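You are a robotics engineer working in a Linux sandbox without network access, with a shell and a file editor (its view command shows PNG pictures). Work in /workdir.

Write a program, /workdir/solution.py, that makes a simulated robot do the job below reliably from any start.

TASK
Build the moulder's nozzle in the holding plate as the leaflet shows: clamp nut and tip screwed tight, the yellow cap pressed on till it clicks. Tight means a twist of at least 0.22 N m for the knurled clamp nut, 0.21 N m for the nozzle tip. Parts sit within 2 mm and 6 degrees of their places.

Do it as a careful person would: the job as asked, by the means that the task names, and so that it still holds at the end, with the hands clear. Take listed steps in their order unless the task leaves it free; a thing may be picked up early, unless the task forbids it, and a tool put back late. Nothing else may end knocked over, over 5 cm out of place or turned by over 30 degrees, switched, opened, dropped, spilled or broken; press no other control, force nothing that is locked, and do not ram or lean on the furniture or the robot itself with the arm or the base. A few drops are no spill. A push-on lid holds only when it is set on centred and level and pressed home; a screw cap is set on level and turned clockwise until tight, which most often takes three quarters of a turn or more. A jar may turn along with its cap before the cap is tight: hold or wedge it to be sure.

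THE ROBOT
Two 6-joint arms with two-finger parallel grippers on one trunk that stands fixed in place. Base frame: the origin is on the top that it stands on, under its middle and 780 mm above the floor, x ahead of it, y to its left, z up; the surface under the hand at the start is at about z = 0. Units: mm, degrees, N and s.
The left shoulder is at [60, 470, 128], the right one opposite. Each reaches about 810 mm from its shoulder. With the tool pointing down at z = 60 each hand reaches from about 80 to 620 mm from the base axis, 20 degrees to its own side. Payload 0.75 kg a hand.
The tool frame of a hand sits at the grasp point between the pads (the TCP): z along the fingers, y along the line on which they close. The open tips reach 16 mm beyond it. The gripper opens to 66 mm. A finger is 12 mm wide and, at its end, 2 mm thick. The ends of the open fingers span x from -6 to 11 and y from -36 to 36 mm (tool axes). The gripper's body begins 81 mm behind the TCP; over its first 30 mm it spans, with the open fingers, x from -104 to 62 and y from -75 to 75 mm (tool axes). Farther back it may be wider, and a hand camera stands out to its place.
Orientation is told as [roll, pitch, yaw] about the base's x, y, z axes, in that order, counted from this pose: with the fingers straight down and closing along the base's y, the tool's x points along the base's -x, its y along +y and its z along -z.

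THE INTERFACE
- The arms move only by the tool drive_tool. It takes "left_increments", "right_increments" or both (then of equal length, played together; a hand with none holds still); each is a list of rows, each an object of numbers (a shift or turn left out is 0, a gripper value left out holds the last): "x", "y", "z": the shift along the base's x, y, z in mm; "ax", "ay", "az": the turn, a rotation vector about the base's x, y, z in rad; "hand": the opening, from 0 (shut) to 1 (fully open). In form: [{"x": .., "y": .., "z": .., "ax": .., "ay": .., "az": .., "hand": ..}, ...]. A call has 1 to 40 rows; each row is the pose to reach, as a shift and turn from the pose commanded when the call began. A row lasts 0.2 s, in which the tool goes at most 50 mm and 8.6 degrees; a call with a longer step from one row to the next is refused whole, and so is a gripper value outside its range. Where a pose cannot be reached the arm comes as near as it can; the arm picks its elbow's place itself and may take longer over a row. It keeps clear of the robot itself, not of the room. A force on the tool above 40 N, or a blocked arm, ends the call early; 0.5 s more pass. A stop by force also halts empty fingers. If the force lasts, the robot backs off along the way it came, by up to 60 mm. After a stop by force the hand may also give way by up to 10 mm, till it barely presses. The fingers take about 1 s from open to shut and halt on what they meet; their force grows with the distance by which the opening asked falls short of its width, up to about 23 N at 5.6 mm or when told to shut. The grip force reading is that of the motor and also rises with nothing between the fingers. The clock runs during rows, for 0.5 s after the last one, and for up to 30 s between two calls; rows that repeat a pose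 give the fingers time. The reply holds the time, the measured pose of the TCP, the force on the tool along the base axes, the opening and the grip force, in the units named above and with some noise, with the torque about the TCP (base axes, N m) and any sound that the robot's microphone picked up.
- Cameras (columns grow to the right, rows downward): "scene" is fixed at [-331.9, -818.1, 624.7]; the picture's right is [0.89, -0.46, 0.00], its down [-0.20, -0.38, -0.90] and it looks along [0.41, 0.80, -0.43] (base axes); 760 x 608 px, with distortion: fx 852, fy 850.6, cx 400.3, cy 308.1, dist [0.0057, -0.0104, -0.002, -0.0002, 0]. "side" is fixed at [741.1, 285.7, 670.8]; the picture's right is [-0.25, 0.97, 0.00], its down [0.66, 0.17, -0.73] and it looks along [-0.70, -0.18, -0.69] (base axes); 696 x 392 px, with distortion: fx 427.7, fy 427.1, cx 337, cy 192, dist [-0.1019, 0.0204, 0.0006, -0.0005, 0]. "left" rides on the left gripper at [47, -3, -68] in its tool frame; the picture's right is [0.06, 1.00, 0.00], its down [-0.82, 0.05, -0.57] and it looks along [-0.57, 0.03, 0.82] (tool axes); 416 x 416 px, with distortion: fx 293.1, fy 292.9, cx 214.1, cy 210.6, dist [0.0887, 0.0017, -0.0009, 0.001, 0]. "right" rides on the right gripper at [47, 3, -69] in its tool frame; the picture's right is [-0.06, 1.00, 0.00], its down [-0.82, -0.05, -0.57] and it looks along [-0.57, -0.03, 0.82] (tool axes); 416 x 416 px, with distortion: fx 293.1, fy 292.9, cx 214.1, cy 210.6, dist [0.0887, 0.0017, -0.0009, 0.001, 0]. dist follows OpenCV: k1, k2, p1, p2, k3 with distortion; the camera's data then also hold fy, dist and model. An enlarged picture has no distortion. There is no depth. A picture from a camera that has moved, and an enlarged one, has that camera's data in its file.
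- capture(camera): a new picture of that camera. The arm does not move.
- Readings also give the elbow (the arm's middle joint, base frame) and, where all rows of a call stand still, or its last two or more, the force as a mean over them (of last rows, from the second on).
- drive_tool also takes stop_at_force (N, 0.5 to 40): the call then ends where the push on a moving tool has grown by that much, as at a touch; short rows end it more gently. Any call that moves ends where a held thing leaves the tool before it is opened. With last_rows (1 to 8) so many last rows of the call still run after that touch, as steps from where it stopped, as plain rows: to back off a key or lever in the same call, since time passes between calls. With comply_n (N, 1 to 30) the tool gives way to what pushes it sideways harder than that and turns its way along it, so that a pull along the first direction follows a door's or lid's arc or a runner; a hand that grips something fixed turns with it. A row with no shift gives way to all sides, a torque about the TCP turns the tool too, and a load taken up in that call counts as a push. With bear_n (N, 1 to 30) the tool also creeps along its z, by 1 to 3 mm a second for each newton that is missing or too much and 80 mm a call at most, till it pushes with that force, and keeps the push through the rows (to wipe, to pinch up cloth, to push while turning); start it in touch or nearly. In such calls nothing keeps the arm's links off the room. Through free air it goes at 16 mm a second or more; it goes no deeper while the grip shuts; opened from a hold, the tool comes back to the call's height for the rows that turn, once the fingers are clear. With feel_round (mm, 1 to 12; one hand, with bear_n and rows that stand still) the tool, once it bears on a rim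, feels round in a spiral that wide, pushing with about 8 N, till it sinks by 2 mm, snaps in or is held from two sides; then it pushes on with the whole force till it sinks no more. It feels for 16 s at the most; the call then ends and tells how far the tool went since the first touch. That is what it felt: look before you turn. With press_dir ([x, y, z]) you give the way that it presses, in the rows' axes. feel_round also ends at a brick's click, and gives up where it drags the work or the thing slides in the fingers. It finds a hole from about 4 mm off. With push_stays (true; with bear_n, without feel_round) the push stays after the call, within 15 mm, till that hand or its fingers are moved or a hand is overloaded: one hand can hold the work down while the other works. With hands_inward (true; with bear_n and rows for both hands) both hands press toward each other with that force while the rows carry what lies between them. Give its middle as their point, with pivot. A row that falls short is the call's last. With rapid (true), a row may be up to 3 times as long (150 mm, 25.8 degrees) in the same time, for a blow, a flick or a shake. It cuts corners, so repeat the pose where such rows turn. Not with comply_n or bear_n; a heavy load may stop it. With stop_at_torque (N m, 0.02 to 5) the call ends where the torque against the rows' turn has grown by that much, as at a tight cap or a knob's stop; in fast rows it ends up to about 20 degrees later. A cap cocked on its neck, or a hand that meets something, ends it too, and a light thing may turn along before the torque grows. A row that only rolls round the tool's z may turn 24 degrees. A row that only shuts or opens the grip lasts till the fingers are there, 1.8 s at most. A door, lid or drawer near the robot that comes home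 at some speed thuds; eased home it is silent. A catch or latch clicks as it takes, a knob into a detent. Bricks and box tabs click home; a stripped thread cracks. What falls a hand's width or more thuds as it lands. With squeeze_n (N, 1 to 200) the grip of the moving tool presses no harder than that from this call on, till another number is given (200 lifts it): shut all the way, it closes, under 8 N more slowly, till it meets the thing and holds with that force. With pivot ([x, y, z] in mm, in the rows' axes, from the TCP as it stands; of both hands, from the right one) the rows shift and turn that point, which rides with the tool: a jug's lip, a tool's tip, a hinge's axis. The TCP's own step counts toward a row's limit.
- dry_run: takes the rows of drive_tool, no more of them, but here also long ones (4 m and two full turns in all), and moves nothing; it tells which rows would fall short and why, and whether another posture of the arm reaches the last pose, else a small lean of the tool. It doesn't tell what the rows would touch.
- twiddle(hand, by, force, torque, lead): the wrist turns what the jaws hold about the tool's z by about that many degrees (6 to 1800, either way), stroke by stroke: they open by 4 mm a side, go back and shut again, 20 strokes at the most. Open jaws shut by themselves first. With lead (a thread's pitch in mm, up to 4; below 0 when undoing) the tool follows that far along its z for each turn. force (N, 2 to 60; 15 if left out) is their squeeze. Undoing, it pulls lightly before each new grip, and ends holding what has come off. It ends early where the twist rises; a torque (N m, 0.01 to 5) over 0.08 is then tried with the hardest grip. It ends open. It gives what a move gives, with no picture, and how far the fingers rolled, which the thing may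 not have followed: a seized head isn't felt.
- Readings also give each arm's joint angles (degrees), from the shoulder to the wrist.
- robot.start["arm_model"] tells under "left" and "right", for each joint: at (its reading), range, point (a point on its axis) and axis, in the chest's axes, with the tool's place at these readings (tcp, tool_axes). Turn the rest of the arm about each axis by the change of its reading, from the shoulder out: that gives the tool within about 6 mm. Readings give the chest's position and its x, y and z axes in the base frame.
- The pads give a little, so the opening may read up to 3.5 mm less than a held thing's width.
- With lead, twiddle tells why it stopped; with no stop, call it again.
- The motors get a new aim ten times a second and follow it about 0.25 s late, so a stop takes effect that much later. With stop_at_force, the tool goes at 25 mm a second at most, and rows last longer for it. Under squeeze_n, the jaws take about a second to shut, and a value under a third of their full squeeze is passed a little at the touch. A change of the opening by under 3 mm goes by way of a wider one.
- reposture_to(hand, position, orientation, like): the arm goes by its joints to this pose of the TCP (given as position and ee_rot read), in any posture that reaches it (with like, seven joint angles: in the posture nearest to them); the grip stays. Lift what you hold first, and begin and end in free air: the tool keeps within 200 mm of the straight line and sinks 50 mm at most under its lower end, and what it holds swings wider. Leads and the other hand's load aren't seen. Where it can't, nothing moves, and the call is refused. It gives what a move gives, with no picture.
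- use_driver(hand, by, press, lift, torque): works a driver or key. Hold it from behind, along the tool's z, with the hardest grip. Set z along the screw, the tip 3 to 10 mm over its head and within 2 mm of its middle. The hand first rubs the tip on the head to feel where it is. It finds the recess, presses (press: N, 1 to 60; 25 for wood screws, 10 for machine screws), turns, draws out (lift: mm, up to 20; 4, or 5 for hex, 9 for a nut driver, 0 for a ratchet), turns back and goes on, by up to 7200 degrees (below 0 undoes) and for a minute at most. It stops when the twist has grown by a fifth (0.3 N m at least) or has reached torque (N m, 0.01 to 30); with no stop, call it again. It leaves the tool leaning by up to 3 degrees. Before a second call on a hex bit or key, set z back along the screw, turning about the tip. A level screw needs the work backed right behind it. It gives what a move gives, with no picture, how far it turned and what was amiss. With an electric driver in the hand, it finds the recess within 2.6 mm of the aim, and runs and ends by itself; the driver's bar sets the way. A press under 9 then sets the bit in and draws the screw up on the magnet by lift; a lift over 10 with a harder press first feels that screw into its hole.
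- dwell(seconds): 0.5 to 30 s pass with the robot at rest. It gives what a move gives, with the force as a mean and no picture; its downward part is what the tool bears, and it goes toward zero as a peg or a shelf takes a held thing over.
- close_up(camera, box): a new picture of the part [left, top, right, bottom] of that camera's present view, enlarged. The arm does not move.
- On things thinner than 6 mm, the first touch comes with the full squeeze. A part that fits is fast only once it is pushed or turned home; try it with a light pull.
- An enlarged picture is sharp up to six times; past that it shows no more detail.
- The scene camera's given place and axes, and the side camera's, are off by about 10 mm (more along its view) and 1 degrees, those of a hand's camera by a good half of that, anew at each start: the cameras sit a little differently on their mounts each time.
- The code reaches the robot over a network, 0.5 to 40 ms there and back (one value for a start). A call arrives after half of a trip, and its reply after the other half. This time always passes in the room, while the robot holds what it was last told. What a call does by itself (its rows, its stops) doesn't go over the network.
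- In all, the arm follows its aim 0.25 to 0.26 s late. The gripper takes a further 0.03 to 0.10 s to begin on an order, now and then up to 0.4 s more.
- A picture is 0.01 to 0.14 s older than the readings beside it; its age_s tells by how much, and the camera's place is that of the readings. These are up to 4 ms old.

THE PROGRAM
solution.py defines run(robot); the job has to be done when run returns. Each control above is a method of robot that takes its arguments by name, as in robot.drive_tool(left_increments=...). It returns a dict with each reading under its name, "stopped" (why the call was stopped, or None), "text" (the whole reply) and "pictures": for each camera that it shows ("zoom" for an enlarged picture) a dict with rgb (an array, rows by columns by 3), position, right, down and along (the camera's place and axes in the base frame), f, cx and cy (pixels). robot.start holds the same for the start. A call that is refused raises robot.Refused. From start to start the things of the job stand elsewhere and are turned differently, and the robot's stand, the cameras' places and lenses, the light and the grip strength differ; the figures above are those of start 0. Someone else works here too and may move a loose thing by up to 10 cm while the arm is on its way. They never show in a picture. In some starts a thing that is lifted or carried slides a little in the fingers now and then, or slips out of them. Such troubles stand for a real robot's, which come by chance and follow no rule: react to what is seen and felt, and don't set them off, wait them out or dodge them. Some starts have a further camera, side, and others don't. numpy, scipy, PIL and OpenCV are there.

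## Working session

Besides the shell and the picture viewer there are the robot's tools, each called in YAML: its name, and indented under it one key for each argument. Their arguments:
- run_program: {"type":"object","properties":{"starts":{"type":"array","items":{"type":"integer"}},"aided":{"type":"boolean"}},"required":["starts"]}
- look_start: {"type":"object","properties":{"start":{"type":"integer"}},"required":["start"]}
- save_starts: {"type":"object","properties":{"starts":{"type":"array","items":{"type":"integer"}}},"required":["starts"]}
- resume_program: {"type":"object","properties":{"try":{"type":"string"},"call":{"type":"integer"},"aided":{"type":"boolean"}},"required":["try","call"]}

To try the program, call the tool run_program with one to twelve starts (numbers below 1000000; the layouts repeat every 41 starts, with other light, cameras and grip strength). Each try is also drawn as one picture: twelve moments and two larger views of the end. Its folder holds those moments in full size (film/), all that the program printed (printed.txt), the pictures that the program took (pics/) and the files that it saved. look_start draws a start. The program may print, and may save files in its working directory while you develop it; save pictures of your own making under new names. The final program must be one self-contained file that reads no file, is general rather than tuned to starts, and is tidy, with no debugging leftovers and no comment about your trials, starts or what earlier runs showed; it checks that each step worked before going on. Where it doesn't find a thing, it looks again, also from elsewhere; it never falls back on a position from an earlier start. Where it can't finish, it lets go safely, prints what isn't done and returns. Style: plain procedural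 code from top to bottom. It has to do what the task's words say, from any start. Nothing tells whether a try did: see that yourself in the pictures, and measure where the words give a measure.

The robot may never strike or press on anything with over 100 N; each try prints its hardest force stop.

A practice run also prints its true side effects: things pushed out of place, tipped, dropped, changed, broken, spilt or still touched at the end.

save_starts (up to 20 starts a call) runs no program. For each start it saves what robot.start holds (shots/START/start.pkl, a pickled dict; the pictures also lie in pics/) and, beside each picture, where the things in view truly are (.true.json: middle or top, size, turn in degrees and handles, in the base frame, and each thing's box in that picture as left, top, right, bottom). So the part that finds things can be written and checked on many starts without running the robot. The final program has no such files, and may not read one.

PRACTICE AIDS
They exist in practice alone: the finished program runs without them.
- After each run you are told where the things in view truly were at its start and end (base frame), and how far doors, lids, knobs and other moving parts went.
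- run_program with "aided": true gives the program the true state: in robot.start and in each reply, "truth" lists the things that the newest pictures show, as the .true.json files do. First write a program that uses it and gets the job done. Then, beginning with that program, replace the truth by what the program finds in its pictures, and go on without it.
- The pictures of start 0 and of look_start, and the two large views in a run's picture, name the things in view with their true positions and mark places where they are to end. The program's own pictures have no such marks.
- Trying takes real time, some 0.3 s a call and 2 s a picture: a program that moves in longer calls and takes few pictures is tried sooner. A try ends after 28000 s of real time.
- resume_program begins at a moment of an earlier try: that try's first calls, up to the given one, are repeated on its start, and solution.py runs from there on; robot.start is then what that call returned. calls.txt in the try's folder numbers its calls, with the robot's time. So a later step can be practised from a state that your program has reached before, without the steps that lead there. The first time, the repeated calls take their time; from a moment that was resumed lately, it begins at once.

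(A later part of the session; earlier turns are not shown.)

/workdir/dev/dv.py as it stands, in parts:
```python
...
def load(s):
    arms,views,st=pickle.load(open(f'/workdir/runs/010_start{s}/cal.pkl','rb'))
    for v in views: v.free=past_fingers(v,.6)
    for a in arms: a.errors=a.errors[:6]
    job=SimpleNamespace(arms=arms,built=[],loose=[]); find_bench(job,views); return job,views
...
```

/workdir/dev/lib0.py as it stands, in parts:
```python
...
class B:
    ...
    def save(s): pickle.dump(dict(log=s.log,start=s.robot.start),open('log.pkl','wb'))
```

View /workdir/dev/a.png

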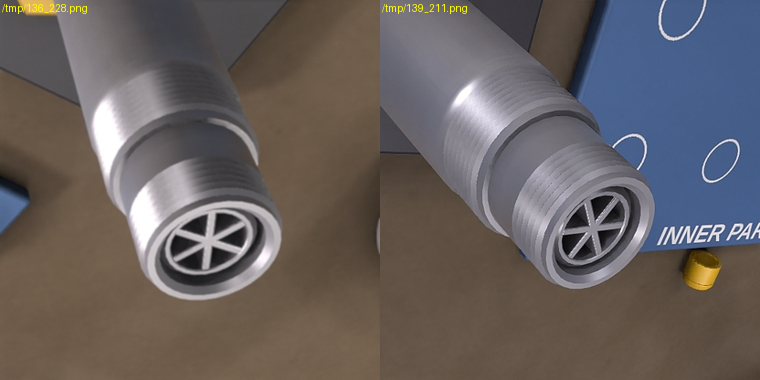

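View /workdir/runs/033_start144/film.png

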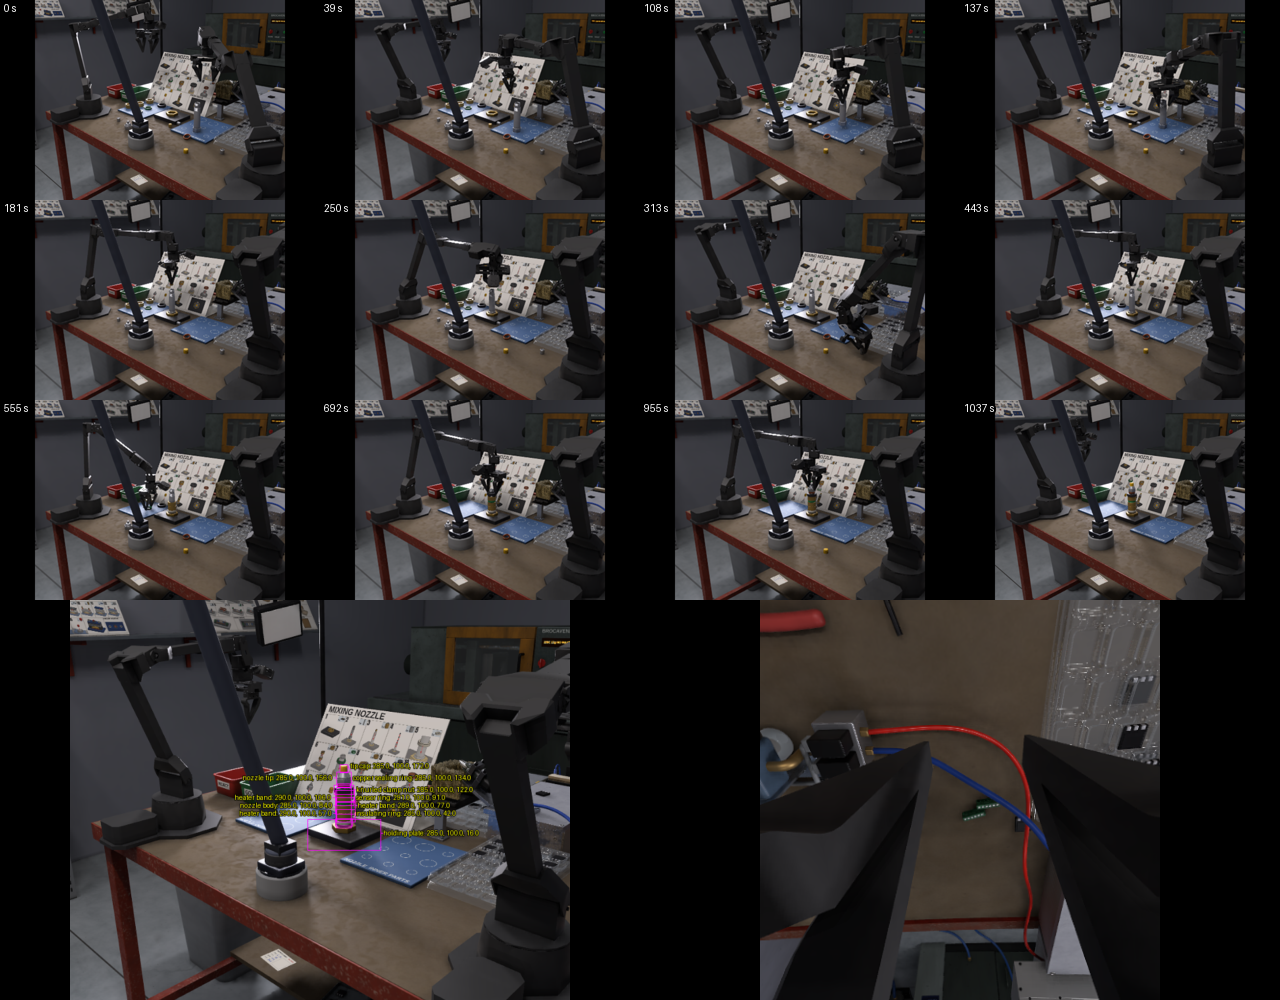

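run_program:
  starts: [151,152,153,155,156,157,159,161,164,166,168,172]

```text
start 151: the program ran to its end; ended at 1109 s after 549 calls; force stops 0; side effects: none; picture: runs/034_start151/film.png
truly, at the start (base frame, mm): holding plate middle [321.0, 4.0, 16.0], turned -87.0 degrees; nozzle body middle [80.0, 93.0, 15.0], turned 5.0 degrees; melt filter middle [176.0, -39.0, 8.0], turned 178.0 degrees; mixing element middle [232.0, -273.0, 17.0], turned -119.0 degrees; mixing element middle [412.0, -125.0, 8.0], turned -87.0 degrees; mixing element middle [117.0, -107.0, 9.0], turned 68.0 degrees; mixing element middle [352.0, -194.0, 17.0], turned 55.0 degrees; insulating ring middle [220.0, 145.0, 13.0], turned -90.0 degrees; heater band middle [218.0, 220.0, 18.0], turned -105.0 degrees; heater band middle [288.0, 243.0, 18.0], turned 0.0 degrees; sensor ring middle [283.0, 155.0, 13.0], turned -83.0 degrees; heater band middle [360.0, 243.0, 18.0], turned 0.0 degrees; copper sealing ring middle [266.0, -150.0, 12.0], turned -100.0 degrees; knurled clamp nut middle [360.0, 145.0, 14.0], turned -90.0 degrees; nozzle tip middle [192.0, -141.0, 26.0], turned 32.0 degrees; tip cap middle [79.0, -68.0, 8.0], turned 152.0 degrees
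truly, at the end (base frame, mm): holding plate middle [321.0, 4.0, 16.0], turned -87.0 degrees; nozzle body middle [321.0, 4.0, 84.0], turned -31.0 degrees; melt filter middle [321.0, 4.0, 68.0], turned -114.0 degrees; mixing element middle [321.0, 4.0, 102.0], turned -167.0 degrees; mixing element middle [321.0, 4.0, 137.0], turned -55.0 degrees; mixing element middle [321.0, 4.0, 85.0], turned 127.0 degrees; mixing element middle [321.0, 4.0, 120.0], turned 163.0 degrees; insulating ring middle [321.0, 4.0, 42.0], turned 149.0 degrees; heater band middle [326.0, 4.0, 57.0], turned -86.0 degrees; heater band middle [325.0, 4.0, 106.0], turned -85.0 degrees; sensor ring middle [327.0, 4.0, 91.0], turned -87.0 degrees; heater band middle [326.0, 4.0, 77.0], turned -87.0 degrees; copper sealing ring middle [321.0, 4.0, 134.0], turned -94.0 degrees; knurled clamp nut middle [321.0, 4.0, 122.0], turned -31.0 degrees; nozzle tip middle [321.0, 4.0, 156.0], turned 20.0 degrees; tip cap middle [321.0, 4.0, 172.0], turned -86.0 degrees
mixing element: the fingers didn't get hold of it
The nozzle is built.

start 152: the program ran to its end; ended at 1094 s after 531 calls; force stops 1, the hardest at 40 N; side effects: none; picture: runs/034_start152/film.png
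truly, at the start (base frame, mm): holding plate middle [285.0, 0.0, 16.0], turned -90.0 degrees; nozzle body middle [136.0, -202.0, 64.0], turned 143.0 degrees; mixing element middle [54.0, -130.0, 9.0], turned 113.0 degrees; mixing element middle [404.0, -153.0, 8.0], turned -89.0 degrees; mixing element middle [235.0, -114.0, 17.0], turned -8.0 degrees; mixing element middle [232.0, -231.0, 17.0], turned 35.0 degrees; insulating ring middle [225.0, 107.0, 13.0], turned 10.0 degrees; heater band middle [215.0, 340.0, 10.0], turned 16.0 degrees; heater band middle [288.0, 243.0, 18.0], turned 0.0 degrees; sensor ring middle [290.0, 139.0, 13.0], turned 180.0 degrees; heater band middle [360.0, 243.0, 18.0], turned 0.0 degrees; copper sealing ring middle [334.0, -106.0, 12.0], turned -53.0 degrees; knurled clamp nut middle [360.0, 145.0, 14.0], turned -90.0 degrees; nozzle tip middle [132.0, 13.0, 18.0], turned -34.0 degrees; tip cap middle [282.0, -157.0, 16.0], turned 7.0 degrees; nozzle leaflet middle [492.0, 95.0, 133.0], turned -90.0 degrees
truly, at the end (base frame, mm): holding plate middle [285.0, 0.0, 16.0], turned -90.0 degrees; nozzle body middle [285.0, 0.0, 84.0], turned 27.0 degrees; mixing element middle [285.0, 0.0, 85.0], turned -38.0 degrees; mixing element middle [285.0, 0.0, 137.0], turned 178.0 degrees; mixing element middle [285.0, 0.0, 120.0], turned -130.0 degrees; mixing element middle [285.0, 0.0, 102.0], turned -69.0 degrees; insulating ring middle [285.0, 0.0, 42.0], turned -39.0 degrees; heater band middle [290.0, 1.0, 106.0], turned -90.0 degrees; heater band middle [290.0, 0.0, 77.0], turned -92.0 degrees; sensor ring middle [291.0, 0.0, 91.0], turned -92.0 degrees; heater band middle [290.0, 0.0, 57.0], turned -92.0 degrees; copper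 sealing ring middle [285.0, 0.0, 134.0], turned -56.0 degrees; knurled clamp nut middle [285.0, 0.0, 122.0], turned 6.0 degrees; nozzle tip middle [285.0, 0.0, 156.0], turned 168.0 degrees; tip cap middle [285.0, 0.0, 172.0], turned 3.0 degrees; reject bin middle [360.0, 490.0, 30.0], turned -90.0 degrees
truly, parts that move: first near bristle tips slides from 0 (shut) to 28 (open) mm: -0 at the start, -0 to -0 on the way, -0 at the end; second near bristle tips slides from 0 (shut) to 28 (open) mm: -0 at the start, -0 to -0 on the way, -0 at the end; first near bristle tuft turns from 0 (shut) to 50 (open) degrees: 0 at the start, 0 to 0 on the way, 0 at the end; first left bristle tips slides from 0 (shut) to 28 (open) mm: -0 at the start, -0 to -0 on the way, -0 at the end; first left bristle tuft turns from 0 (shut) to 50 (open) degrees: 0 at the start, 0 to 0 on the way, 0 at the end
mixing element: the fingers didn't get hold of it
The nozzle is built.

start 153: the program ran to its end; ended at 1957 s after 814 calls; force stops 0; side effects: none; picture: runs/034_start153/film.png
truly, at the start (base frame, mm): holding plate middle [296.0, 5.0, 16.0], turned 16.0 degrees; nozzle body middle [350.0, -130.0, 72.0], turned -90.0 degrees; melt filter middle [413.0, -236.0, 8.0], turned 91.0 degrees; mixing element middle [86.0, -255.0, 9.0], turned 6.0 degrees; mixing element middle [39.0, -72.0, 9.0], turned -74.0 degrees; mixing element middle [244.0, -78.0, 8.0], turned 1.0 degrees; mixing element middle [260.0, -219.0, 17.0], turned 121.0 degrees; insulating ring middle [220.0, 145.0, 13.0], turned -90.0 degrees; heater band middle [224.0, 330.0, 10.0], turned 157.0 degrees; heater band middle [275.0, 226.0, 18.0], turned -99.0 degrees; sensor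 ring middle [290.0, 139.0, 13.0], turned 180.0 degrees; heater band middle [360.0, 243.0, 18.0], turned 0.0 degrees; copper sealing ring middle [100.0, -207.0, 4.0], turned -73.0 degrees; knurled clamp nut middle [360.0, 145.0, 14.0], turned -90.0 degrees; nozzle tip middle [319.0, -259.0, 26.0], turned 96.0 degrees; tip cap middle [277.0, -141.0, 16.0], turned -107.0 degrees
truly, at the end (base frame, mm): holding plate middle [296.0, 5.0, 16.0], turned 16.0 degrees; nozzle body middle [296.0, 5.0, 84.0], turned -106.0 degrees; mixing element middle [296.0, 5.0, 120.0], turned -94.0 degrees; mixing element middle [296.0, 5.0, 102.0], turned -100.0 degrees; mixing element middle [296.0, 5.0, 137.0], turned 7.0 degrees; mixing element middle [296.0, 5.0, 85.0], turned -130.0 degrees; insulating ring middle [296.0, 5.0, 43.0], turned -128.0 degrees; heater band middle [296.0, 0.0, 77.0], turned 176.0 degrees; heater band middle [296.0, 1.0, 57.0], turned 179.0 degrees; sensor ring middle [294.0, 0.0, 92.0], turned 158.0 degrees; heater band middle [297.0, 10.0, 106.0], turned -23.0 degrees; copper sealing ring middle [100.0, -207.0, 4.0], turned -73.0 degrees; knurled clamp nut middle [296.0, 5.0, 122.0], turned -146.0 degrees; nozzle tip middle [319.0, -259.0, 26.0], turned 96.0 degrees; tip cap middle [277.0, -141.0, 16.0], turned -107.0 degrees; reject bin middle [360.0, 490.0, 30.0], turned -90.0 degrees
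knurled clamp nut: it slipped out of the fingers
knurled clamp nut: it slipped out of the fingers
Stopped: the knurled clamp nut doesn't screw tight. Not done: knurled clamp nut, copper sealing ring, nozzle tip, tip cap

start 155: the program ran to its end; ended at 1171 s after 575 calls; force stops 0; side effects: none; picture: runs/034_start155/film.png
truly, at the start (base frame, mm): holding plate middle [308.0, 117.0, 16.0], turned 174.0 degrees; nozzle body middle [184.0, 99.0, 64.0], turned -172.0 degrees; melt filter middle [332.0, -65.0, 16.0], turned 1.0 degrees; mixing element middle [149.0, -158.0, 8.0], turned -89.0 degrees; mixing element middle [175.0, -90.0, 17.0], turned 112.0 degrees; mixing element middle [182.0, -54.0, 17.0], turned -24.0 degrees; mixing element middle [81.0, 233.0, 9.0], turned -19.0 degrees; insulating ring middle [220.0, 245.0, 13.0], turned -90.0 degrees; heater band middle [216.0, 409.0, 13.0], turned -23.0 degrees; heater band middle [296.0, 230.0, 18.0], turned -172.0 degrees; sensor ring middle [210.0, 332.0, 13.0], turned 81.0 degrees; heater band middle [360.0, 343.0, 18.0], turned 0.0 degrees; copper sealing ring middle [242.0, -124.0, 12.0], turned 83.0 degrees; knurled clamp nut middle [360.0, 245.0, 14.0], turned -90.0 degrees; nozzle tip middle [119.0, -14.0, 18.0], turned 99.0 degrees; tip cap middle [364.0, -97.0, 16.0], turned 92.0 degrees
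truly, at the end (base frame, mm): holding plate middle [308.0, 117.0, 16.0], turned 174.0 degrees; nozzle body middle [308.0, 117.0, 84.0], turned 112.0 degrees; melt filter middle [308.0, 117.0, 68.0], turned 11.0 degrees; mixing element middle [308.0, 117.0, 137.0], turned 102.0 degrees; mixing element middle [308.0, 117.0, 102.0], turned -8.0 degrees; mixing element middle [308.0, 117.0, 120.0], turned -142.0 degrees; mixing element middle [308.0, 117.0, 85.0], turned 74.0 degrees; insulating ring middle [308.0, 117.0, 42.0], turned -123.0 degrees; heater band middle [310.0, 122.0, 77.0], turned -10.0 degrees; heater band middle [309.0, 121.0, 57.0], turned -8.0 degrees; sensor ring middle [309.0, 123.0, 91.0], turned -6.0 degrees; heater band middle [309.0, 122.0, 106.0], turned -8.0 degrees; copper sealing ring middle [308.0, 117.0, 134.0], turned 109.0 degrees; knurled clamp nut middle [308.0, 117.0, 122.0], turned -4.0 degrees; nozzle tip middle [308.0, 117.0, 156.0], turned 138.0 degrees; tip cap middle [308.0, 117.0, 172.0], turned 93.0 degrees
heater band: it slipped out of the fingers
The nozzle is built.

start 156: the program ran to its end; ended at 1043 s after 533 calls; force stops 0; side effects: none; picture: runs/034_start156/film.png
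truly, at the start (base frame, mm): holding plate middle [259.0, 18.0, 16.0], turned 174.0 degrees; nozzle body middle [78.0, -218.0, 15.0], turned -77.0 degrees; melt filter middle [56.0, -91.0, 8.0], turned 119.0 degrees; mixing element middle [101.0, -148.0, 9.0], turned -64.0 degrees; mixing element middle [269.0, -222.0, 17.0], turned -70.0 degrees; mixing element middle [294.0, -69.0, 9.0], turned -80.0 degrees; mixing element middle [103.0, -20.0, 9.0], turned -97.0 degrees; insulating ring middle [220.0, 145.0, 13.0], turned -90.0 degrees; heater band middle [271.0, 227.0, 18.0], turned 43.0 degrees; heater band middle [217.0, 350.0, 10.0], turned -5.0 degrees; sensor ring middle [290.0, 139.0, 13.0], turned 180.0 degrees; heater band middle [360.0, 243.0, 18.0], turned 0.0 degrees; copper sealing ring middle [240.0, -89.0, 10.0], turned 151.0 degrees; knurled clamp nut middle [360.0, 145.0, 14.0], turned -90.0 degrees; nozzle tip middle [341.0, -121.0, 26.0], turned 163.0 degrees; tip cap middle [184.0, -152.0, 16.0], turned -109.0 degrees
truly, at the end (base frame, mm): holding plate middle [259.0, 18.0, 16.0], turned 174.0 degrees; nozzle body middle [259.0, 18.0, 84.0], turned 171.0 degrees; melt filter middle [259.0, 18.0, 68.0], turned 87.0 degrees; mixing element middle [259.0, 18.0, 102.0], turned 159.0 degrees; mixing element middle [259.0, 18.0, 137.0], turned -25.0 degrees; mixing element middle [259.0, 19.0, 85.0], turned -67.0 degrees; mixing element middle [259.0, 18.0, 120.0], turned -118.0 degrees; insulating ring middle [259.0, 18.0, 42.0], turned -126.0 degrees; heater band middle [260.0, 23.0, 57.0], turned -7.0 degrees; heater band middle [260.0, 23.0, 77.0], turned -7.0 degrees; sensor ring middle [259.0, 24.0, 91.0], turned -7.0 degrees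; heater band middle [260.0, 23.0, 106.0], turned -7.0 degrees; copper sealing ring middle [259.0, 18.0, 134.0], turned 84.0 degrees; knurled clamp nut middle [259.0, 18.0, 122.0], turned -25.0 degrees; nozzle tip middle [259.0, 18.0, 156.0], turned 81.0 degrees; tip cap middle [259.0, 18.0, 172.0], turned -102.0 degrees
nozzle body: the nozzle isn't where it was
nozzle body: the nozzle isn't where it was
The nozzle is built.

start 157: the program ran to its end; ended at 1276 s after 648 calls; force stops 0; side effects: none; picture: runs/034_start157/film.png
truly, at the start (base frame, mm): holding plate middle [275.0, 5.0, 16.0], turned -93.0 degrees; nozzle body middle [66.0, 127.0, 64.0], turned 40.0 degrees; melt filter middle [412.0, -213.0, 8.0], turned 95.0 degrees; mixing element middle [236.0, -96.0, 17.0], turned -106.0 degrees; mixing element middle [71.0, -107.0, 9.0], turned 149.0 degrees; mixing element middle [102.0, -298.0, 9.0], turned -58.0 degrees; mixing element middle [147.0, -332.0, 9.0], turned -115.0 degrees; insulating ring middle [220.0, 145.0, 13.0], turned -90.0 degrees; heater band middle [225.0, 207.0, 18.0], turned -2.0 degrees; heater band middle [288.0, 243.0, 18.0], turned 0.0 degrees; sensor ring middle [290.0, 139.0, 13.0], turned 180.0 degrees; heater band middle [352.0, 217.0, 18.0], turned -161.0 degrees; copper sealing ring middle [250.0, -268.0, 12.0], turned -179.0 degrees; knurled clamp nut middle [360.0, 145.0, 14.0], turned -90.0 degrees; nozzle tip middle [138.0, -4.0, 18.0], turned -82.0 degrees; tip cap middle [292.0, -152.0, 16.0], turned 50.0 degrees
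truly, at the end (base frame, mm): holding plate middle [275.0, 5.0, 16.0], turned -93.0 degrees; nozzle body middle [275.0, 5.0, 84.0], turned 84.0 degrees; mixing element middle [275.0, 6.0, 120.0], turned 135.0 degrees; mixing element middle [275.0, 6.0, 137.0], turned -139.0 degrees; mixing element middle [275.0, 6.0, 102.0], turned 153.0 degrees; insulating ring middle [274.0, 5.0, 42.0], turned -22.0 degrees; heater band middle [280.0, 6.0, 77.0], turned -94.0 degrees; heater band middle [280.0, 5.0, 106.0], turned -94.0 degrees; sensor ring middle [281.0, 5.0, 91.0], turned -92.0 degrees; heater band middle [280.0, 5.0, 57.0], turned -95.0 degrees; copper sealing ring middle [274.0, 5.0, 134.0], turned 160.0 degrees; knurled clamp nut middle [275.0, 5.0, 122.0], turned 16.0 degrees; nozzle tip middle [275.0, 5.0, 156.0], turned -45.0 degrees; tip cap middle [275.0, 5.0, 172.0], turned 53.0 degrees; reject bin middle [360.0, 490.0, 30.0], turned -90.0 degrees; air hose middle [439.0, -483.0, 82.0]
The nozzle is built.

start 159: the program ran to its end; ended at 923 s after 466 calls; force stops 0; side effects: none; picture: runs/034_start159/film.png
truly, at the start (base frame, mm): holding plate middle [285.0, 200.0, 16.0], turned -90.0 degrees; nozzle body middle [89.0, -3.0, 64.0], turned 147.0 degrees; melt filter middle [192.0, 258.0, 8.0], turned 108.0 degrees; mixing element middle [183.0, 141.0, 9.0], turned 104.0 degrees; mixing element middle [155.0, 209.0, 9.0], turned -40.0 degrees; mixing element middle [290.0, 81.0, 17.0], turned -153.0 degrees; mixing element middle [301.0, -11.0, 17.0], turned -108.0 degrees; insulating ring middle [214.0, 374.0, 13.0], turned -152.0 degrees; heater band middle [228.0, 495.0, 15.0], turned -86.0 degrees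; heater band middle [302.0, 400.0, 18.0], turned 0.0 degrees; sensor ring middle [290.0, 339.0, 13.0], turned 180.0 degrees; heater band middle [360.0, 443.0, 18.0], turned 0.0 degrees; copper sealing ring middle [245.0, 71.0, 12.0], turned 88.0 degrees; knurled clamp nut middle [360.0, 345.0, 14.0], turned -90.0 degrees; nozzle tip middle [350.0, 5.0, 26.0], turned -90.0 degrees; tip cap middle [38.0, 177.0, 8.0], turned 44.0 degrees
truly, at the end (base frame, mm): holding plate middle [285.0, 200.0, 16.0], turned -90.0 degrees; nozzle body middle [285.0, 200.0, 84.0], turned 87.0 degrees; melt filter middle [285.0, 200.0, 68.0], turned -135.0 degrees; mixing element middle [285.0, 200.0, 120.0], turned 91.0 degrees; mixing element middle [285.0, 200.0, 137.0], turned -46.0 degrees; mixing element middle [285.0, 200.0, 102.0], turned -109.0 degrees; mixing element middle [285.0, 200.0, 85.0], turned -143.0 degrees; insulating ring middle [285.0, 200.0, 42.0], turned -88.0 degrees; heater band middle [290.0, 199.0, 106.0], turned -92.0 degrees; heater band middle [290.0, 199.0, 57.0], turned -94.0 degrees; sensor ring middle [291.0, 200.0, 91.0], turned -91.0 degrees; heater band middle [290.0, 199.0, 77.0], turned -93.0 degrees; copper sealing ring middle [285.0, 200.0, 134.0], turned -129.0 degrees; knurled clamp nut middle [285.0, 200.0, 122.0], turned 1.0 degrees; nozzle tip middle [285.0, 200.0, 156.0], turned 36.0 degrees; tip cap middle [285.0, 200.0, 172.0], turned -42.0 degrees
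melt filter: it isn't where it was seen
The nozzle is built.

start 161: the program ran to its end; ended at 996 s after 485 calls; force stops 0; side effects: none; picture: runs/034_start161/film.png
truly, at the start (base frame, mm): holding plate middle [265.0, 6.0, 16.0], turned -93.0 degrees; nozzle body middle [173.0, -254.0, 72.0], turned -128.0 degrees; melt filter middle [132.0, 42.0, 8.0], turned -21.0 degrees; mixing element middle [163.0, -123.0, 9.0], turned -10.0 degrees; mixing element middle [232.0, -79.0, 8.0], turned -1.0 degrees; mixing element middle [263.0, -206.0, 17.0], turned -137.0 degrees; mixing element middle [325.0, -129.0, 17.0], turned 148.0 degrees; insulating ring middle [220.0, 145.0, 13.0], turned -90.0 degrees; heater band middle [216.0, 243.0, 18.0], turned 0.0 degrees; heater band middle [278.0, 219.0, 18.0], turned -108.0 degrees; sensor ring middle [290.0, 139.0, 13.0], turned 180.0 degrees; heater band middle [360.0, 243.0, 18.0], turned 0.0 degrees; copper sealing ring middle [174.0, -184.0, 12.0], turned 13.0 degrees; knurled clamp nut middle [360.0, 145.0, 14.0], turned -90.0 degrees; nozzle tip middle [391.0, -238.0, 26.0], turned 136.0 degrees; tip cap middle [320.0, -248.0, 16.0], turned 99.0 degrees
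truly, at the end (base frame, mm): holding plate middle [265.0, 6.0, 16.0], turned -93.0 degrees; nozzle body middle [265.0, 6.0, 84.0], turned 144.0 degrees; melt filter middle [265.0, 7.0, 68.0], turned 16.0 degrees; mixing element middle [265.0, 6.0, 120.0], turned 97.0 degrees; mixing element middle [265.0, 6.0, 137.0], turned -145.0 degrees; mixing element middle [264.0, 6.0, 85.0], turned -148.0 degrees; mixing element middle [265.0, 6.0, 102.0], turned -106.0 degrees; insulating ring middle [265.0, 6.0, 42.0], turned -30.0 degrees; heater band middle [270.0, 6.0, 106.0], turned -96.0 degrees; heater band middle [270.0, 5.0, 57.0], turned -96.0 degrees; sensor ring middle [271.0, 6.0, 91.0], turned -96.0 degrees; heater band middle [270.0, 6.0, 77.0], turned -97.0 degrees; copper sealing ring middle [265.0, 6.0, 134.0], turned 13.0 degrees; knurled clamp nut middle [265.0, 6.0, 122.0], turned 0.0 degrees; nozzle tip middle [265.0, 6.0, 156.0], turned 77.0 degrees; tip cap middle [265.0, 6.0, 172.0], turned 112.0 degrees
The nozzle is built.

start 164: the program ran to its end; ended at 995 s after 514 calls; force stops 0; side effects: none; picture: runs/034_start164/film.png
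truly, at the start (base frame, mm): holding plate middle [274.0, 104.0, 16.0], turned -91.0 degrees; nozzle body middle [87.0, -123.0, 15.0], turned 94.0 degrees; melt filter middle [359.0, 38.0, 8.0], turned -89.0 degrees; mixing element middle [107.0, -80.0, 9.0], turned 68.0 degrees; mixing element middle [309.0, -47.0, 17.0], turned -1.0 degrees; mixing element middle [228.0, -10.0, 17.0], turned -16.0 degrees; mixing element middle [126.0, 88.0, 9.0], turned -11.0 degrees; insulating ring middle [220.0, 245.0, 13.0], turned -90.0 degrees; heater band middle [220.0, 398.0, 15.0], turned -149.0 degrees; heater band middle [306.0, 312.0, 18.0], turned 3.0 degrees; sensor ring middle [290.0, 239.0, 13.0], turned 180.0 degrees; heater band middle [360.0, 343.0, 18.0], turned 0.0 degrees; copper sealing ring middle [168.0, 145.0, 4.0], turned 142.0 degrees; knurled clamp nut middle [360.0, 245.0, 14.0], turned -90.0 degrees; nozzle tip middle [52.0, 109.0, 18.0], turned -101.0 degrees; tip cap middle [253.0, -132.0, 16.0], turned -16.0 degrees
truly, at the end (base frame, mm): holding plate middle [274.0, 104.0, 16.0], turned -91.0 degrees; nozzle body middle [274.0, 104.0, 84.0], turned -94.0 degrees; melt filter middle [273.0, 104.0, 68.0], turned 138.0 degrees; mixing element middle [273.0, 104.0, 85.0], turned 159.0 degrees; mixing element middle [273.0, 104.0, 120.0], turned 22.0 degrees; mixing element middle [273.0, 105.0, 137.0], turned 118.0 degrees; mixing element middle [273.0, 104.0, 102.0], turned -42.0 degrees; insulating ring middle [273.0, 104.0, 42.0], turned -29.0 degrees; heater band middle [279.0, 105.0, 77.0], turned -92.0 degrees; heater band middle [279.0, 104.0, 57.0], turned -90.0 degrees; sensor ring middle [279.0, 104.0, 91.0], turned -93.0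 degrees; heater band middle [278.0, 104.0, 106.0], turned -94.0 degrees; copper sealing ring middle [273.0, 104.0, 134.0], turned 37.0 degrees; knurled clamp nut middle [274.0, 104.0, 122.0], turned -13.0 degrees; nozzle tip middle [274.0, 104.0, 156.0], turned -105.0 degrees; tip cap middle [274.0, 104.0, 172.0], turned 0.0 degrees
The nozzle is built.

start 166: the program ran to its end; ended at 1055 s after 527 calls; force stops 0; side effects: none; picture: runs/034_start166/film.png
truly, at the start (base frame, mm): holding plate middle [249.0, 1.0, 16.0], turned -28.0 degrees; nozzle body middle [280.0, -153.0, 72.0], turned -108.0 degrees; melt filter middle [121.0, 142.0, 8.0], turned 40.0 degrees; mixing element middle [298.0, -221.0, 17.0], turned -107.0 degrees; mixing element middle [357.0, -136.0, 17.0], turned -117.0 degrees; mixing element middle [152.0, -251.0, 8.0], turned 93.0 degrees; mixing element middle [386.0, -198.0, 17.0], turned -55.0 degrees; insulating ring middle [220.0, 145.0, 13.0], turned -90.0 degrees; heater band middle [229.0, 350.0, 10.0], turned 174.0 degrees; heater band middle [288.0, 243.0, 18.0], turned 0.0 degrees; sensor ring middle [290.0, 139.0, 13.0], turned 180.0 degrees; heater band middle [218.0, 230.0, 18.0], turned 154.0 degrees; copper sealing ring middle [74.0, 109.0, 4.0], turned 47.0 degrees; knurled clamp nut middle [360.0, 145.0, 14.0], turned -90.0 degrees; nozzle tip middle [80.0, -112.0, 18.0], turned 103.0 degrees; tip cap middle [366.0, -60.0, 8.0], turned 42.0 degrees
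truly, at the end (base frame, mm): holding plate middle [249.0, 1.0, 16.0], turned -28.0 degrees; nozzle body middle [249.0, 1.0, 84.0], turned 149.0 degrees; melt filter middle [249.0, 1.0, 68.0], turned 30.0 degrees; mixing element middle [249.0, 1.0, 102.0], turned -26.0 degrees; mixing element middle [249.0, 1.0, 120.0], turned -172.0 degrees; mixing element middle [249.0, 1.0, 137.0], turned -161.0 degrees; mixing element middle [249.0, 1.0, 85.0], turned 130.0 degrees; insulating ring middle [249.0, 2.0, 42.0], turned -93.0 degrees; heater band middle [251.0, 5.0, 57.0], turned -28.0 degrees; heater band middle [251.0, 5.0, 106.0], turned -32.0 degrees; sensor ring middle [252.0, 6.0, 91.0], turned -27.0 degrees; heater band middle [252.0, 5.0, 77.0], turned -28.0 degrees; copper sealing ring middle [249.0, 1.0, 134.0], turned -4.0 degrees; knurled clamp nut middle [249.0, 1.0, 122.0], turned -45.0 degrees; nozzle tip middle [249.0, 1.0, 156.0], turned 80.0 degrees; tip cap middle [249.0, 1.0, 172.0], turned -75.0 degrees
The nozzle is built.

start 168: the program ran to its end; ended at 1237 s after 607 calls; force stops 5, the hardest at 48 N; side effects: none; picture: runs/034_start168/film.png
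truly, at the start (base frame, mm): holding plate middle [285.0, 0.0, 16.0], turned -90.0 degrees; nozzle body middle [181.0, -27.0, 64.0], turned -178.0 degrees; melt filter middle [275.0, -101.0, 16.0], turned 11.0 degrees; mixing element middle [139.0, 35.0, 9.0], turned 164.0 degrees; mixing element middle [182.0, -149.0, 17.0], turned -134.0 degrees; mixing element middle [149.0, -203.0, 8.0], turned -89.0 degrees; mixing element middle [344.0, -99.0, 17.0], turned 173.0 degrees; insulating ring middle [216.0, 176.0, 13.0], turned 47.0 degrees; heater band middle [219.0, 245.0, 18.0], turned 88.0 degrees; heater band middle [288.0, 243.0, 18.0], turned 0.0 degrees; sensor ring middle [243.0, 344.0, 5.0], turned -175.0 degrees; heater band middle [360.0, 243.0, 18.0], turned 0.0 degrees; copper sealing ring middle [398.0, -143.0, 10.0], turned -180.0 degrees; knurled clamp nut middle [360.0, 145.0, 14.0], turned -90.0 degrees; nozzle tip middle [320.0, -194.0, 26.0], turned -5.0 degrees; tip cap middle [117.0, -72.0, 8.0], turned 120.0 degrees
truly, at the end (base frame, mm): holding plate middle [285.0, 0.0, 16.0], turned -90.0 degrees; nozzle body middle [285.0, 0.0, 84.0], turned 87.0 degrees; melt filter middle [285.0, 0.0, 68.0], turned 49.0 degrees; mixing element middle [285.0, 0.0, 85.0], turned 41.0 degrees; mixing element middle [285.0, 0.0, 120.0], turned -154.0 degrees; mixing element middle [285.0, 0.0, 137.0], turned -99.0 degrees; mixing element middle [285.0, 0.0, 102.0], turned 84.0 degrees; insulating ring middle [285.0, 0.0, 42.0], turned -48.0 degrees; heater band middle [290.0, 0.0, 57.0], turned -89.0 degrees; heater band middle [290.0, 0.0, 77.0], turned -89.0 degrees; sensor ring middle [291.0, 1.0, 91.0], turned -90.0 degrees; heater band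 middle [290.0, 0.0, 106.0], turned -92.0 degrees; copper sealing ring middle [285.0, 1.0, 134.0], turned -19.0 degrees; knurled clamp nut middle [285.0, 0.0, 122.0], turned 7.0 degrees; nozzle tip middle [285.0, 0.0, 156.0], turned -39.0 degrees; tip cap middle [285.0, 0.0, 172.0], turned -145.0 degrees
copper sealing ring: the fingers didn't get hold of it
copper sealing ring: the fingers didn't get hold of it
copper sealing ring: the fingers didn't get hold of it
copper sealing ring: the fingers didn't get hold of it
copper sealing ring: the fingers didn't get hold of it
copper sealing ring: the fingers didn't get hold of it
The nozzle is built.

start 172: the program ran to its end; ended at 1224 s after 621 calls; force stops 0; side effects: none; picture: runs/034_start172/film.png
truly, at the start (base frame, mm): holding plate middle [316.0, 1.0, 16.0], turned 92.0 degrees; nozzle body middle [126.0, 0.0, 64.0], turned 48.0 degrees; melt filter middle [137.0, -78.0, 8.0], turned -26.0 degrees; mixing element middle [23.0, -175.0, 9.0], turned 103.0 degrees; mixing element middle [181.0, -68.0, 9.0], turned 134.0 degrees; mixing element middle [186.0, 7.0, 9.0], turned 109.0 degrees; mixing element middle [284.0, -237.0, 17.0], turned 79.0 degrees; insulating ring middle [215.0, 173.0, 13.0], turned 127.0 degrees; heater band middle [272.0, 261.0, 18.0], turned 86.0 degrees; heater band middle [221.0, 343.0, 10.0], turned 125.0 degrees; sensor ring middle [299.0, 199.0, 13.0], turned -87.0 degrees; heater band middle [360.0, 243.0, 18.0], turned 0.0 degrees; copper sealing ring middle [238.0, -152.0, 12.0], turned -148.0 degrees; knurled clamp nut middle [293.0, 115.0, 14.0], turned 10.0 degrees; nozzle tip middle [375.0, -186.0, 26.0], turned -31.0 degrees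; tip cap middle [178.0, -225.0, 16.0], turned 157.0 degrees
truly, at the end (base frame, mm): holding plate middle [316.0, 1.0, 16.0], turned 92.0 degrees; nozzle body middle [316.0, 1.0, 84.0], turned -90.0 degrees; melt filter middle [316.0, 1.0, 68.0], turned -150.0 degrees; mixing element middle [316.0, 1.0, 120.0], turned -171.0 degrees; mixing element middle [316.0, 1.0, 137.0], turned 26.0 degrees; mixing element middle [316.0, 1.0, 85.0], turned 16.0 degrees; mixing element middle [316.0, 1.0, 102.0], turned 69.0 degrees; insulating ring middle [316.0, 1.0, 42.0], turned 43.0 degrees; heater band middle [321.0, 1.0, 57.0], turned -89.0 degrees; heater band middle [321.0, 2.0, 77.0], turned -89.0 degrees; sensor ring middle [322.0, 1.0, 91.0], turned -87.0 degrees; heater band middle [321.0, 2.0, 106.0], turned -88.0 degrees; copper sealing ring middle [316.0, 1.0, 134.0], turned -138.0 degrees; knurled clamp nut middle [316.0, 1.0, 122.0], turned 73.0 degrees; nozzle tip middle [316.0, 1.0, 156.0], turned -22.0 degrees; tip cap middle [316.0, 1.0, 172.0], turned 99.0 degrees
melt filter: it doesn't go on
The nozzle is built.
```

```bash
cd /workdir/dev; cat > v8.py <<'E'
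import glob,json,numpy as np,os,sys
from PIL import Image, ImageDraw
def pics(s):
    d=f'/workdir/runs/034_start{s}/'
    ns=[(int(l.split()[0]),l.split()[1]) for l in open(d+'calls.txt') if l.split()[-1] in('capture','close_up')]
    fs=[f for f in sorted(glob.glob(d+'pics/*.png'),key=lambda f:int(f.split('/')[-1].split('_')[0])) if not f.split('/')[-1].startswith('000')]
    return list(zip(ns[-len(fs):],fs[-len(ns):]))
def sheet(items,out,cols,w):
    S=Image.new('RGB',(cols*w,-(-len(items)//cols)*w))
    for i,(t,f) in enumerate(items):
        im=Image.open(f).convert('RGB').resize((w,w)); ImageDraw.Draw(im).text((2,2),t,fill=(255,0,0)); S.paste(im,(i%cols*w,i//cols*w))
    S.save(out)
def at(f,P,lim=.25):
    p=json.load(open(f[:-3]+'json')); d=np.array(P)-p['position']; l=np.array([p['right'],p['down'],p['along']])@d; n=Image.open(f).size[0]
    u=l[:2]/l[2]*p['f']+[p['cx'],p['cy']]; return np.abs(u-n/2).max()<n*lim, -d[2]/np.linalg.norm(d)
P=[(f'{c} {t}',f) for (c,t),f in pics(153) if float(t)>640 and at(f,(296,5,110),.4)[0]]
print(len(P)); sheet(P[:70],'a.png',10,170)
I=[]
for s,p in (152,(285,0,100)),(157,(275,5,100)):
    I+=[(f'{s} {c}',f) for (c,t),f in pics(s) if c>62 and at(f,p)[0] and at(f,p)[1]>.985][:4]
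sheet(I,'b.png',4,250)
E
python3 v8.py
```

```text
41
```

View /workdir/dev/a.png

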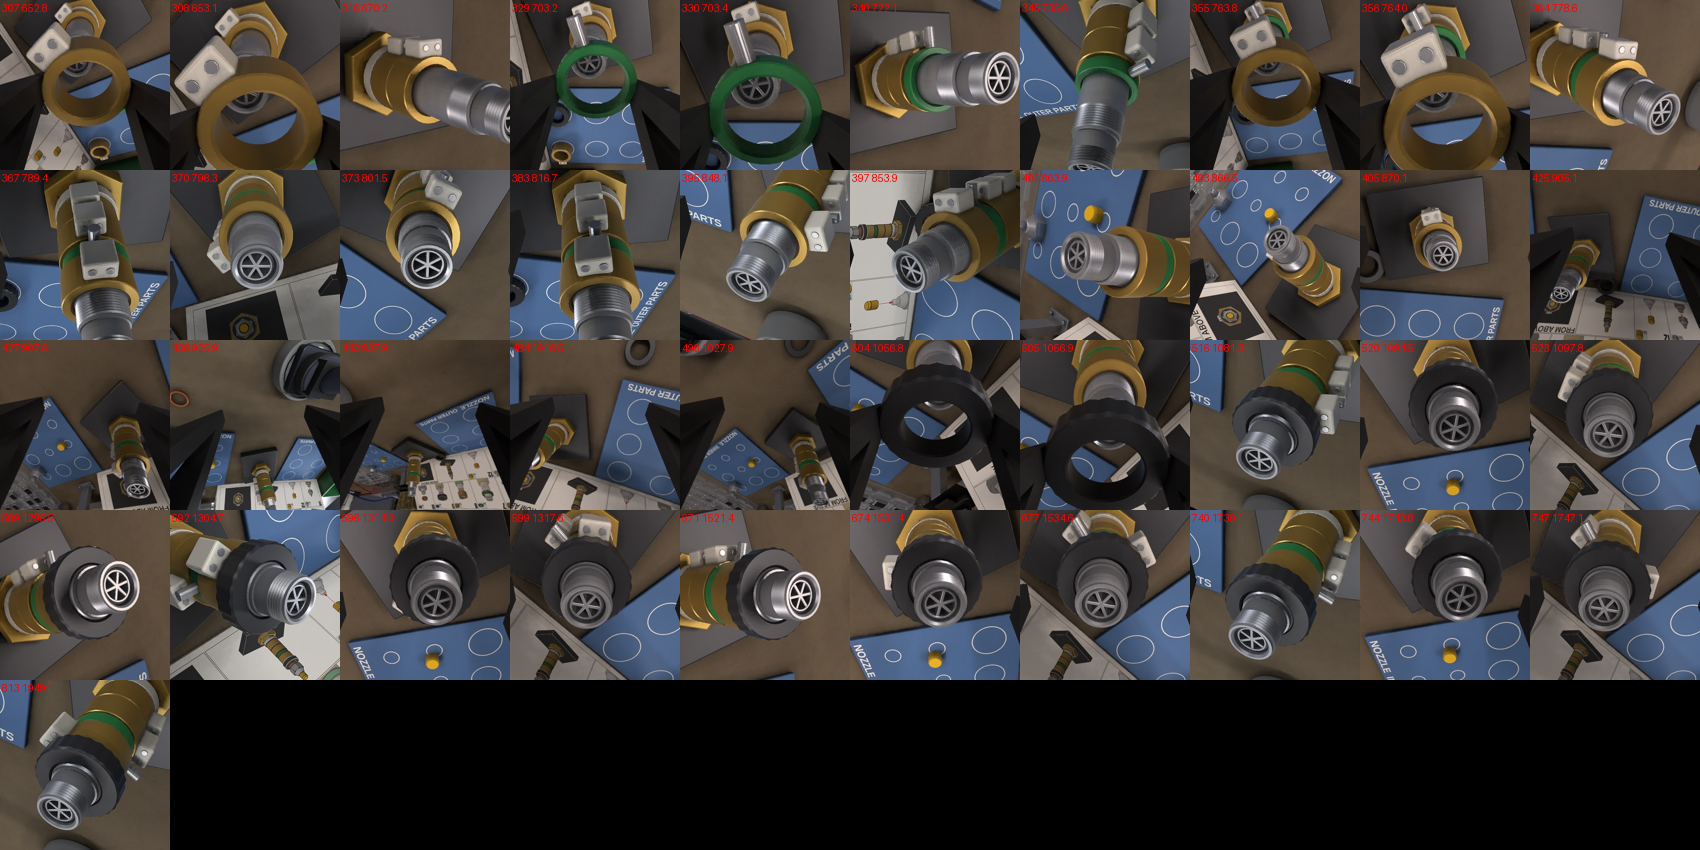

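View /workdir/dev/b.png

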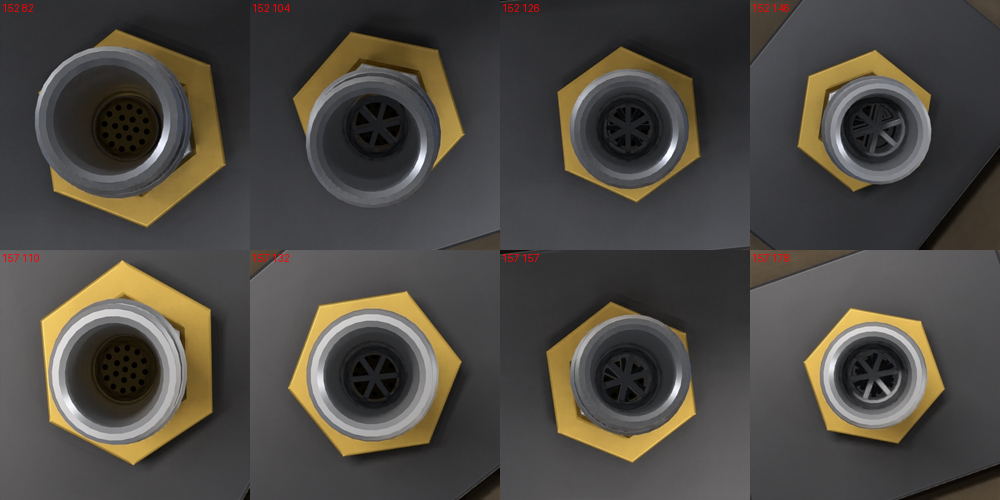

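```bash
cd /workdir; awk '{if($1>=520&&$1<=672) printf "%s:%.1f%s ", $1, $2-p, ($4=="drive_tool"?"":"P"); p=$2}' runs/034_start153/calls.txt; echo; echo; awk '{if($1>=352&&$1<=420) printf "%.1f%s ", $2-p, ($4=="drive_tool"?"":"P"); p=$2}' runs/034_start166/calls.txt; echo; cmp solution.py runs/034_start153/solution.py && cmp solution.py runs/033_start134/solution.py && echo same; grep -n -i -E "DBG|open\(|pickle|truth|trial run|start [0-9]" solution.py | head
```

```text
520:0.0P 521:2.3 522:0.9 523:0.1P 524:2.1 525:1.5 526:1.5 527:2.5 528:7.2 529:1.2 530:3.3 531:2.3 532:6.7 533:1.1 534:3.3 535:2.5 536:6.8 537:1.1 538:3.3 539:1.5 540:2.3 541:6.9 542:1.3 543:3.4 544:1.5 545:1.5 546:1.5 547:2.5 548:7.9 549:1.2 550:3.3 551:2.3 552:8.1 553:1.4 554:3.3 555:2.3 556:6.7 557:1.1 558:3.4 559:1.6 560:1.5 561:2.5 562:6.7 563:1.1 564:3.4 565:1.5 566:1.5 567:2.5 568:7.5 569:1.2 570:3.3 571:1.5 572:1.5 573:1.5 574:2.3 575:8.0 576:1.1 577:3.3 578:1.5 579:2.3 580:6.8 581:1.1 582:3.3 583:2.3 584:6.8 585:1.1 586:3.4 587:1.5 588:4.3 589:0.0P 590:5.4 591:3.8 592:0.0P 593:1.3 594:3.5 595:4.8 596:0.0P 597:2.4 598:0.9 599:0.0P 600:2.3 601:1.6 602:1.5 603:2.3 604:6.7 605:1.3 606:3.4 607:2.3 608:6.7 609:1.3 610:3.3 611:1.5 612:1.6 613:2.3 614:6.8 615:1.3 616:3.3 617:1.6 618:1.5 619:2.5 620:6.7 621:1.1 622:3.3 623:1.5 624:1.5 625:2.6 626:6.7 627:1.1 628:3.3 629:1.5 630:1.6 631:1.5 632:2.3 633:6.7 634:1.1 635:3.3 636:2.4 637:6.7 638:1.1 639:3.3 640:2.5 641:6.7 642:1.3 643:3.4 644:1.5 645:1.5 646:2.3 647:7.1 648:1.3 649:3.4 650:2.5 651:7.2 652:1.1 653:3.3 654:2.5 655:6.9 656:1.1 657:3.3 658:1.5 659:1.5 660:1.5 661:2.4 662:6.7 663:1.1 664:3.3 665:1.5 666:1.5 667:1.6 668:1.5 669:1.7 670:4.7 671:0.0P 672:1.3 

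1.5 2.5 7.1 1.4 3.3 2.3 7.1 1.4 3.3 1.5 1.5 1.5 2.4 7.2 1.3 3.5 1.6 1.5 2.3 7.1 1.3 3.4 1.5 2.3 1.2 0.9 0.9 1.0 0.9 0.9 0.9 0.9 0.9 1.0 1.4 1.0 0.9 0.9 0.9 1.0 1.1 1.7 5.8 0.0P 8.6 4.9 0.0P 3.1 5.5 0.0P 2.4 1.3 1.5 0.0P 4.2 0.0P 0.1P 2.0 1.5 2.1 1.7 1.1 2.0 2.3 1.3 0.0P 1.8 3.8 4.6 
same
```

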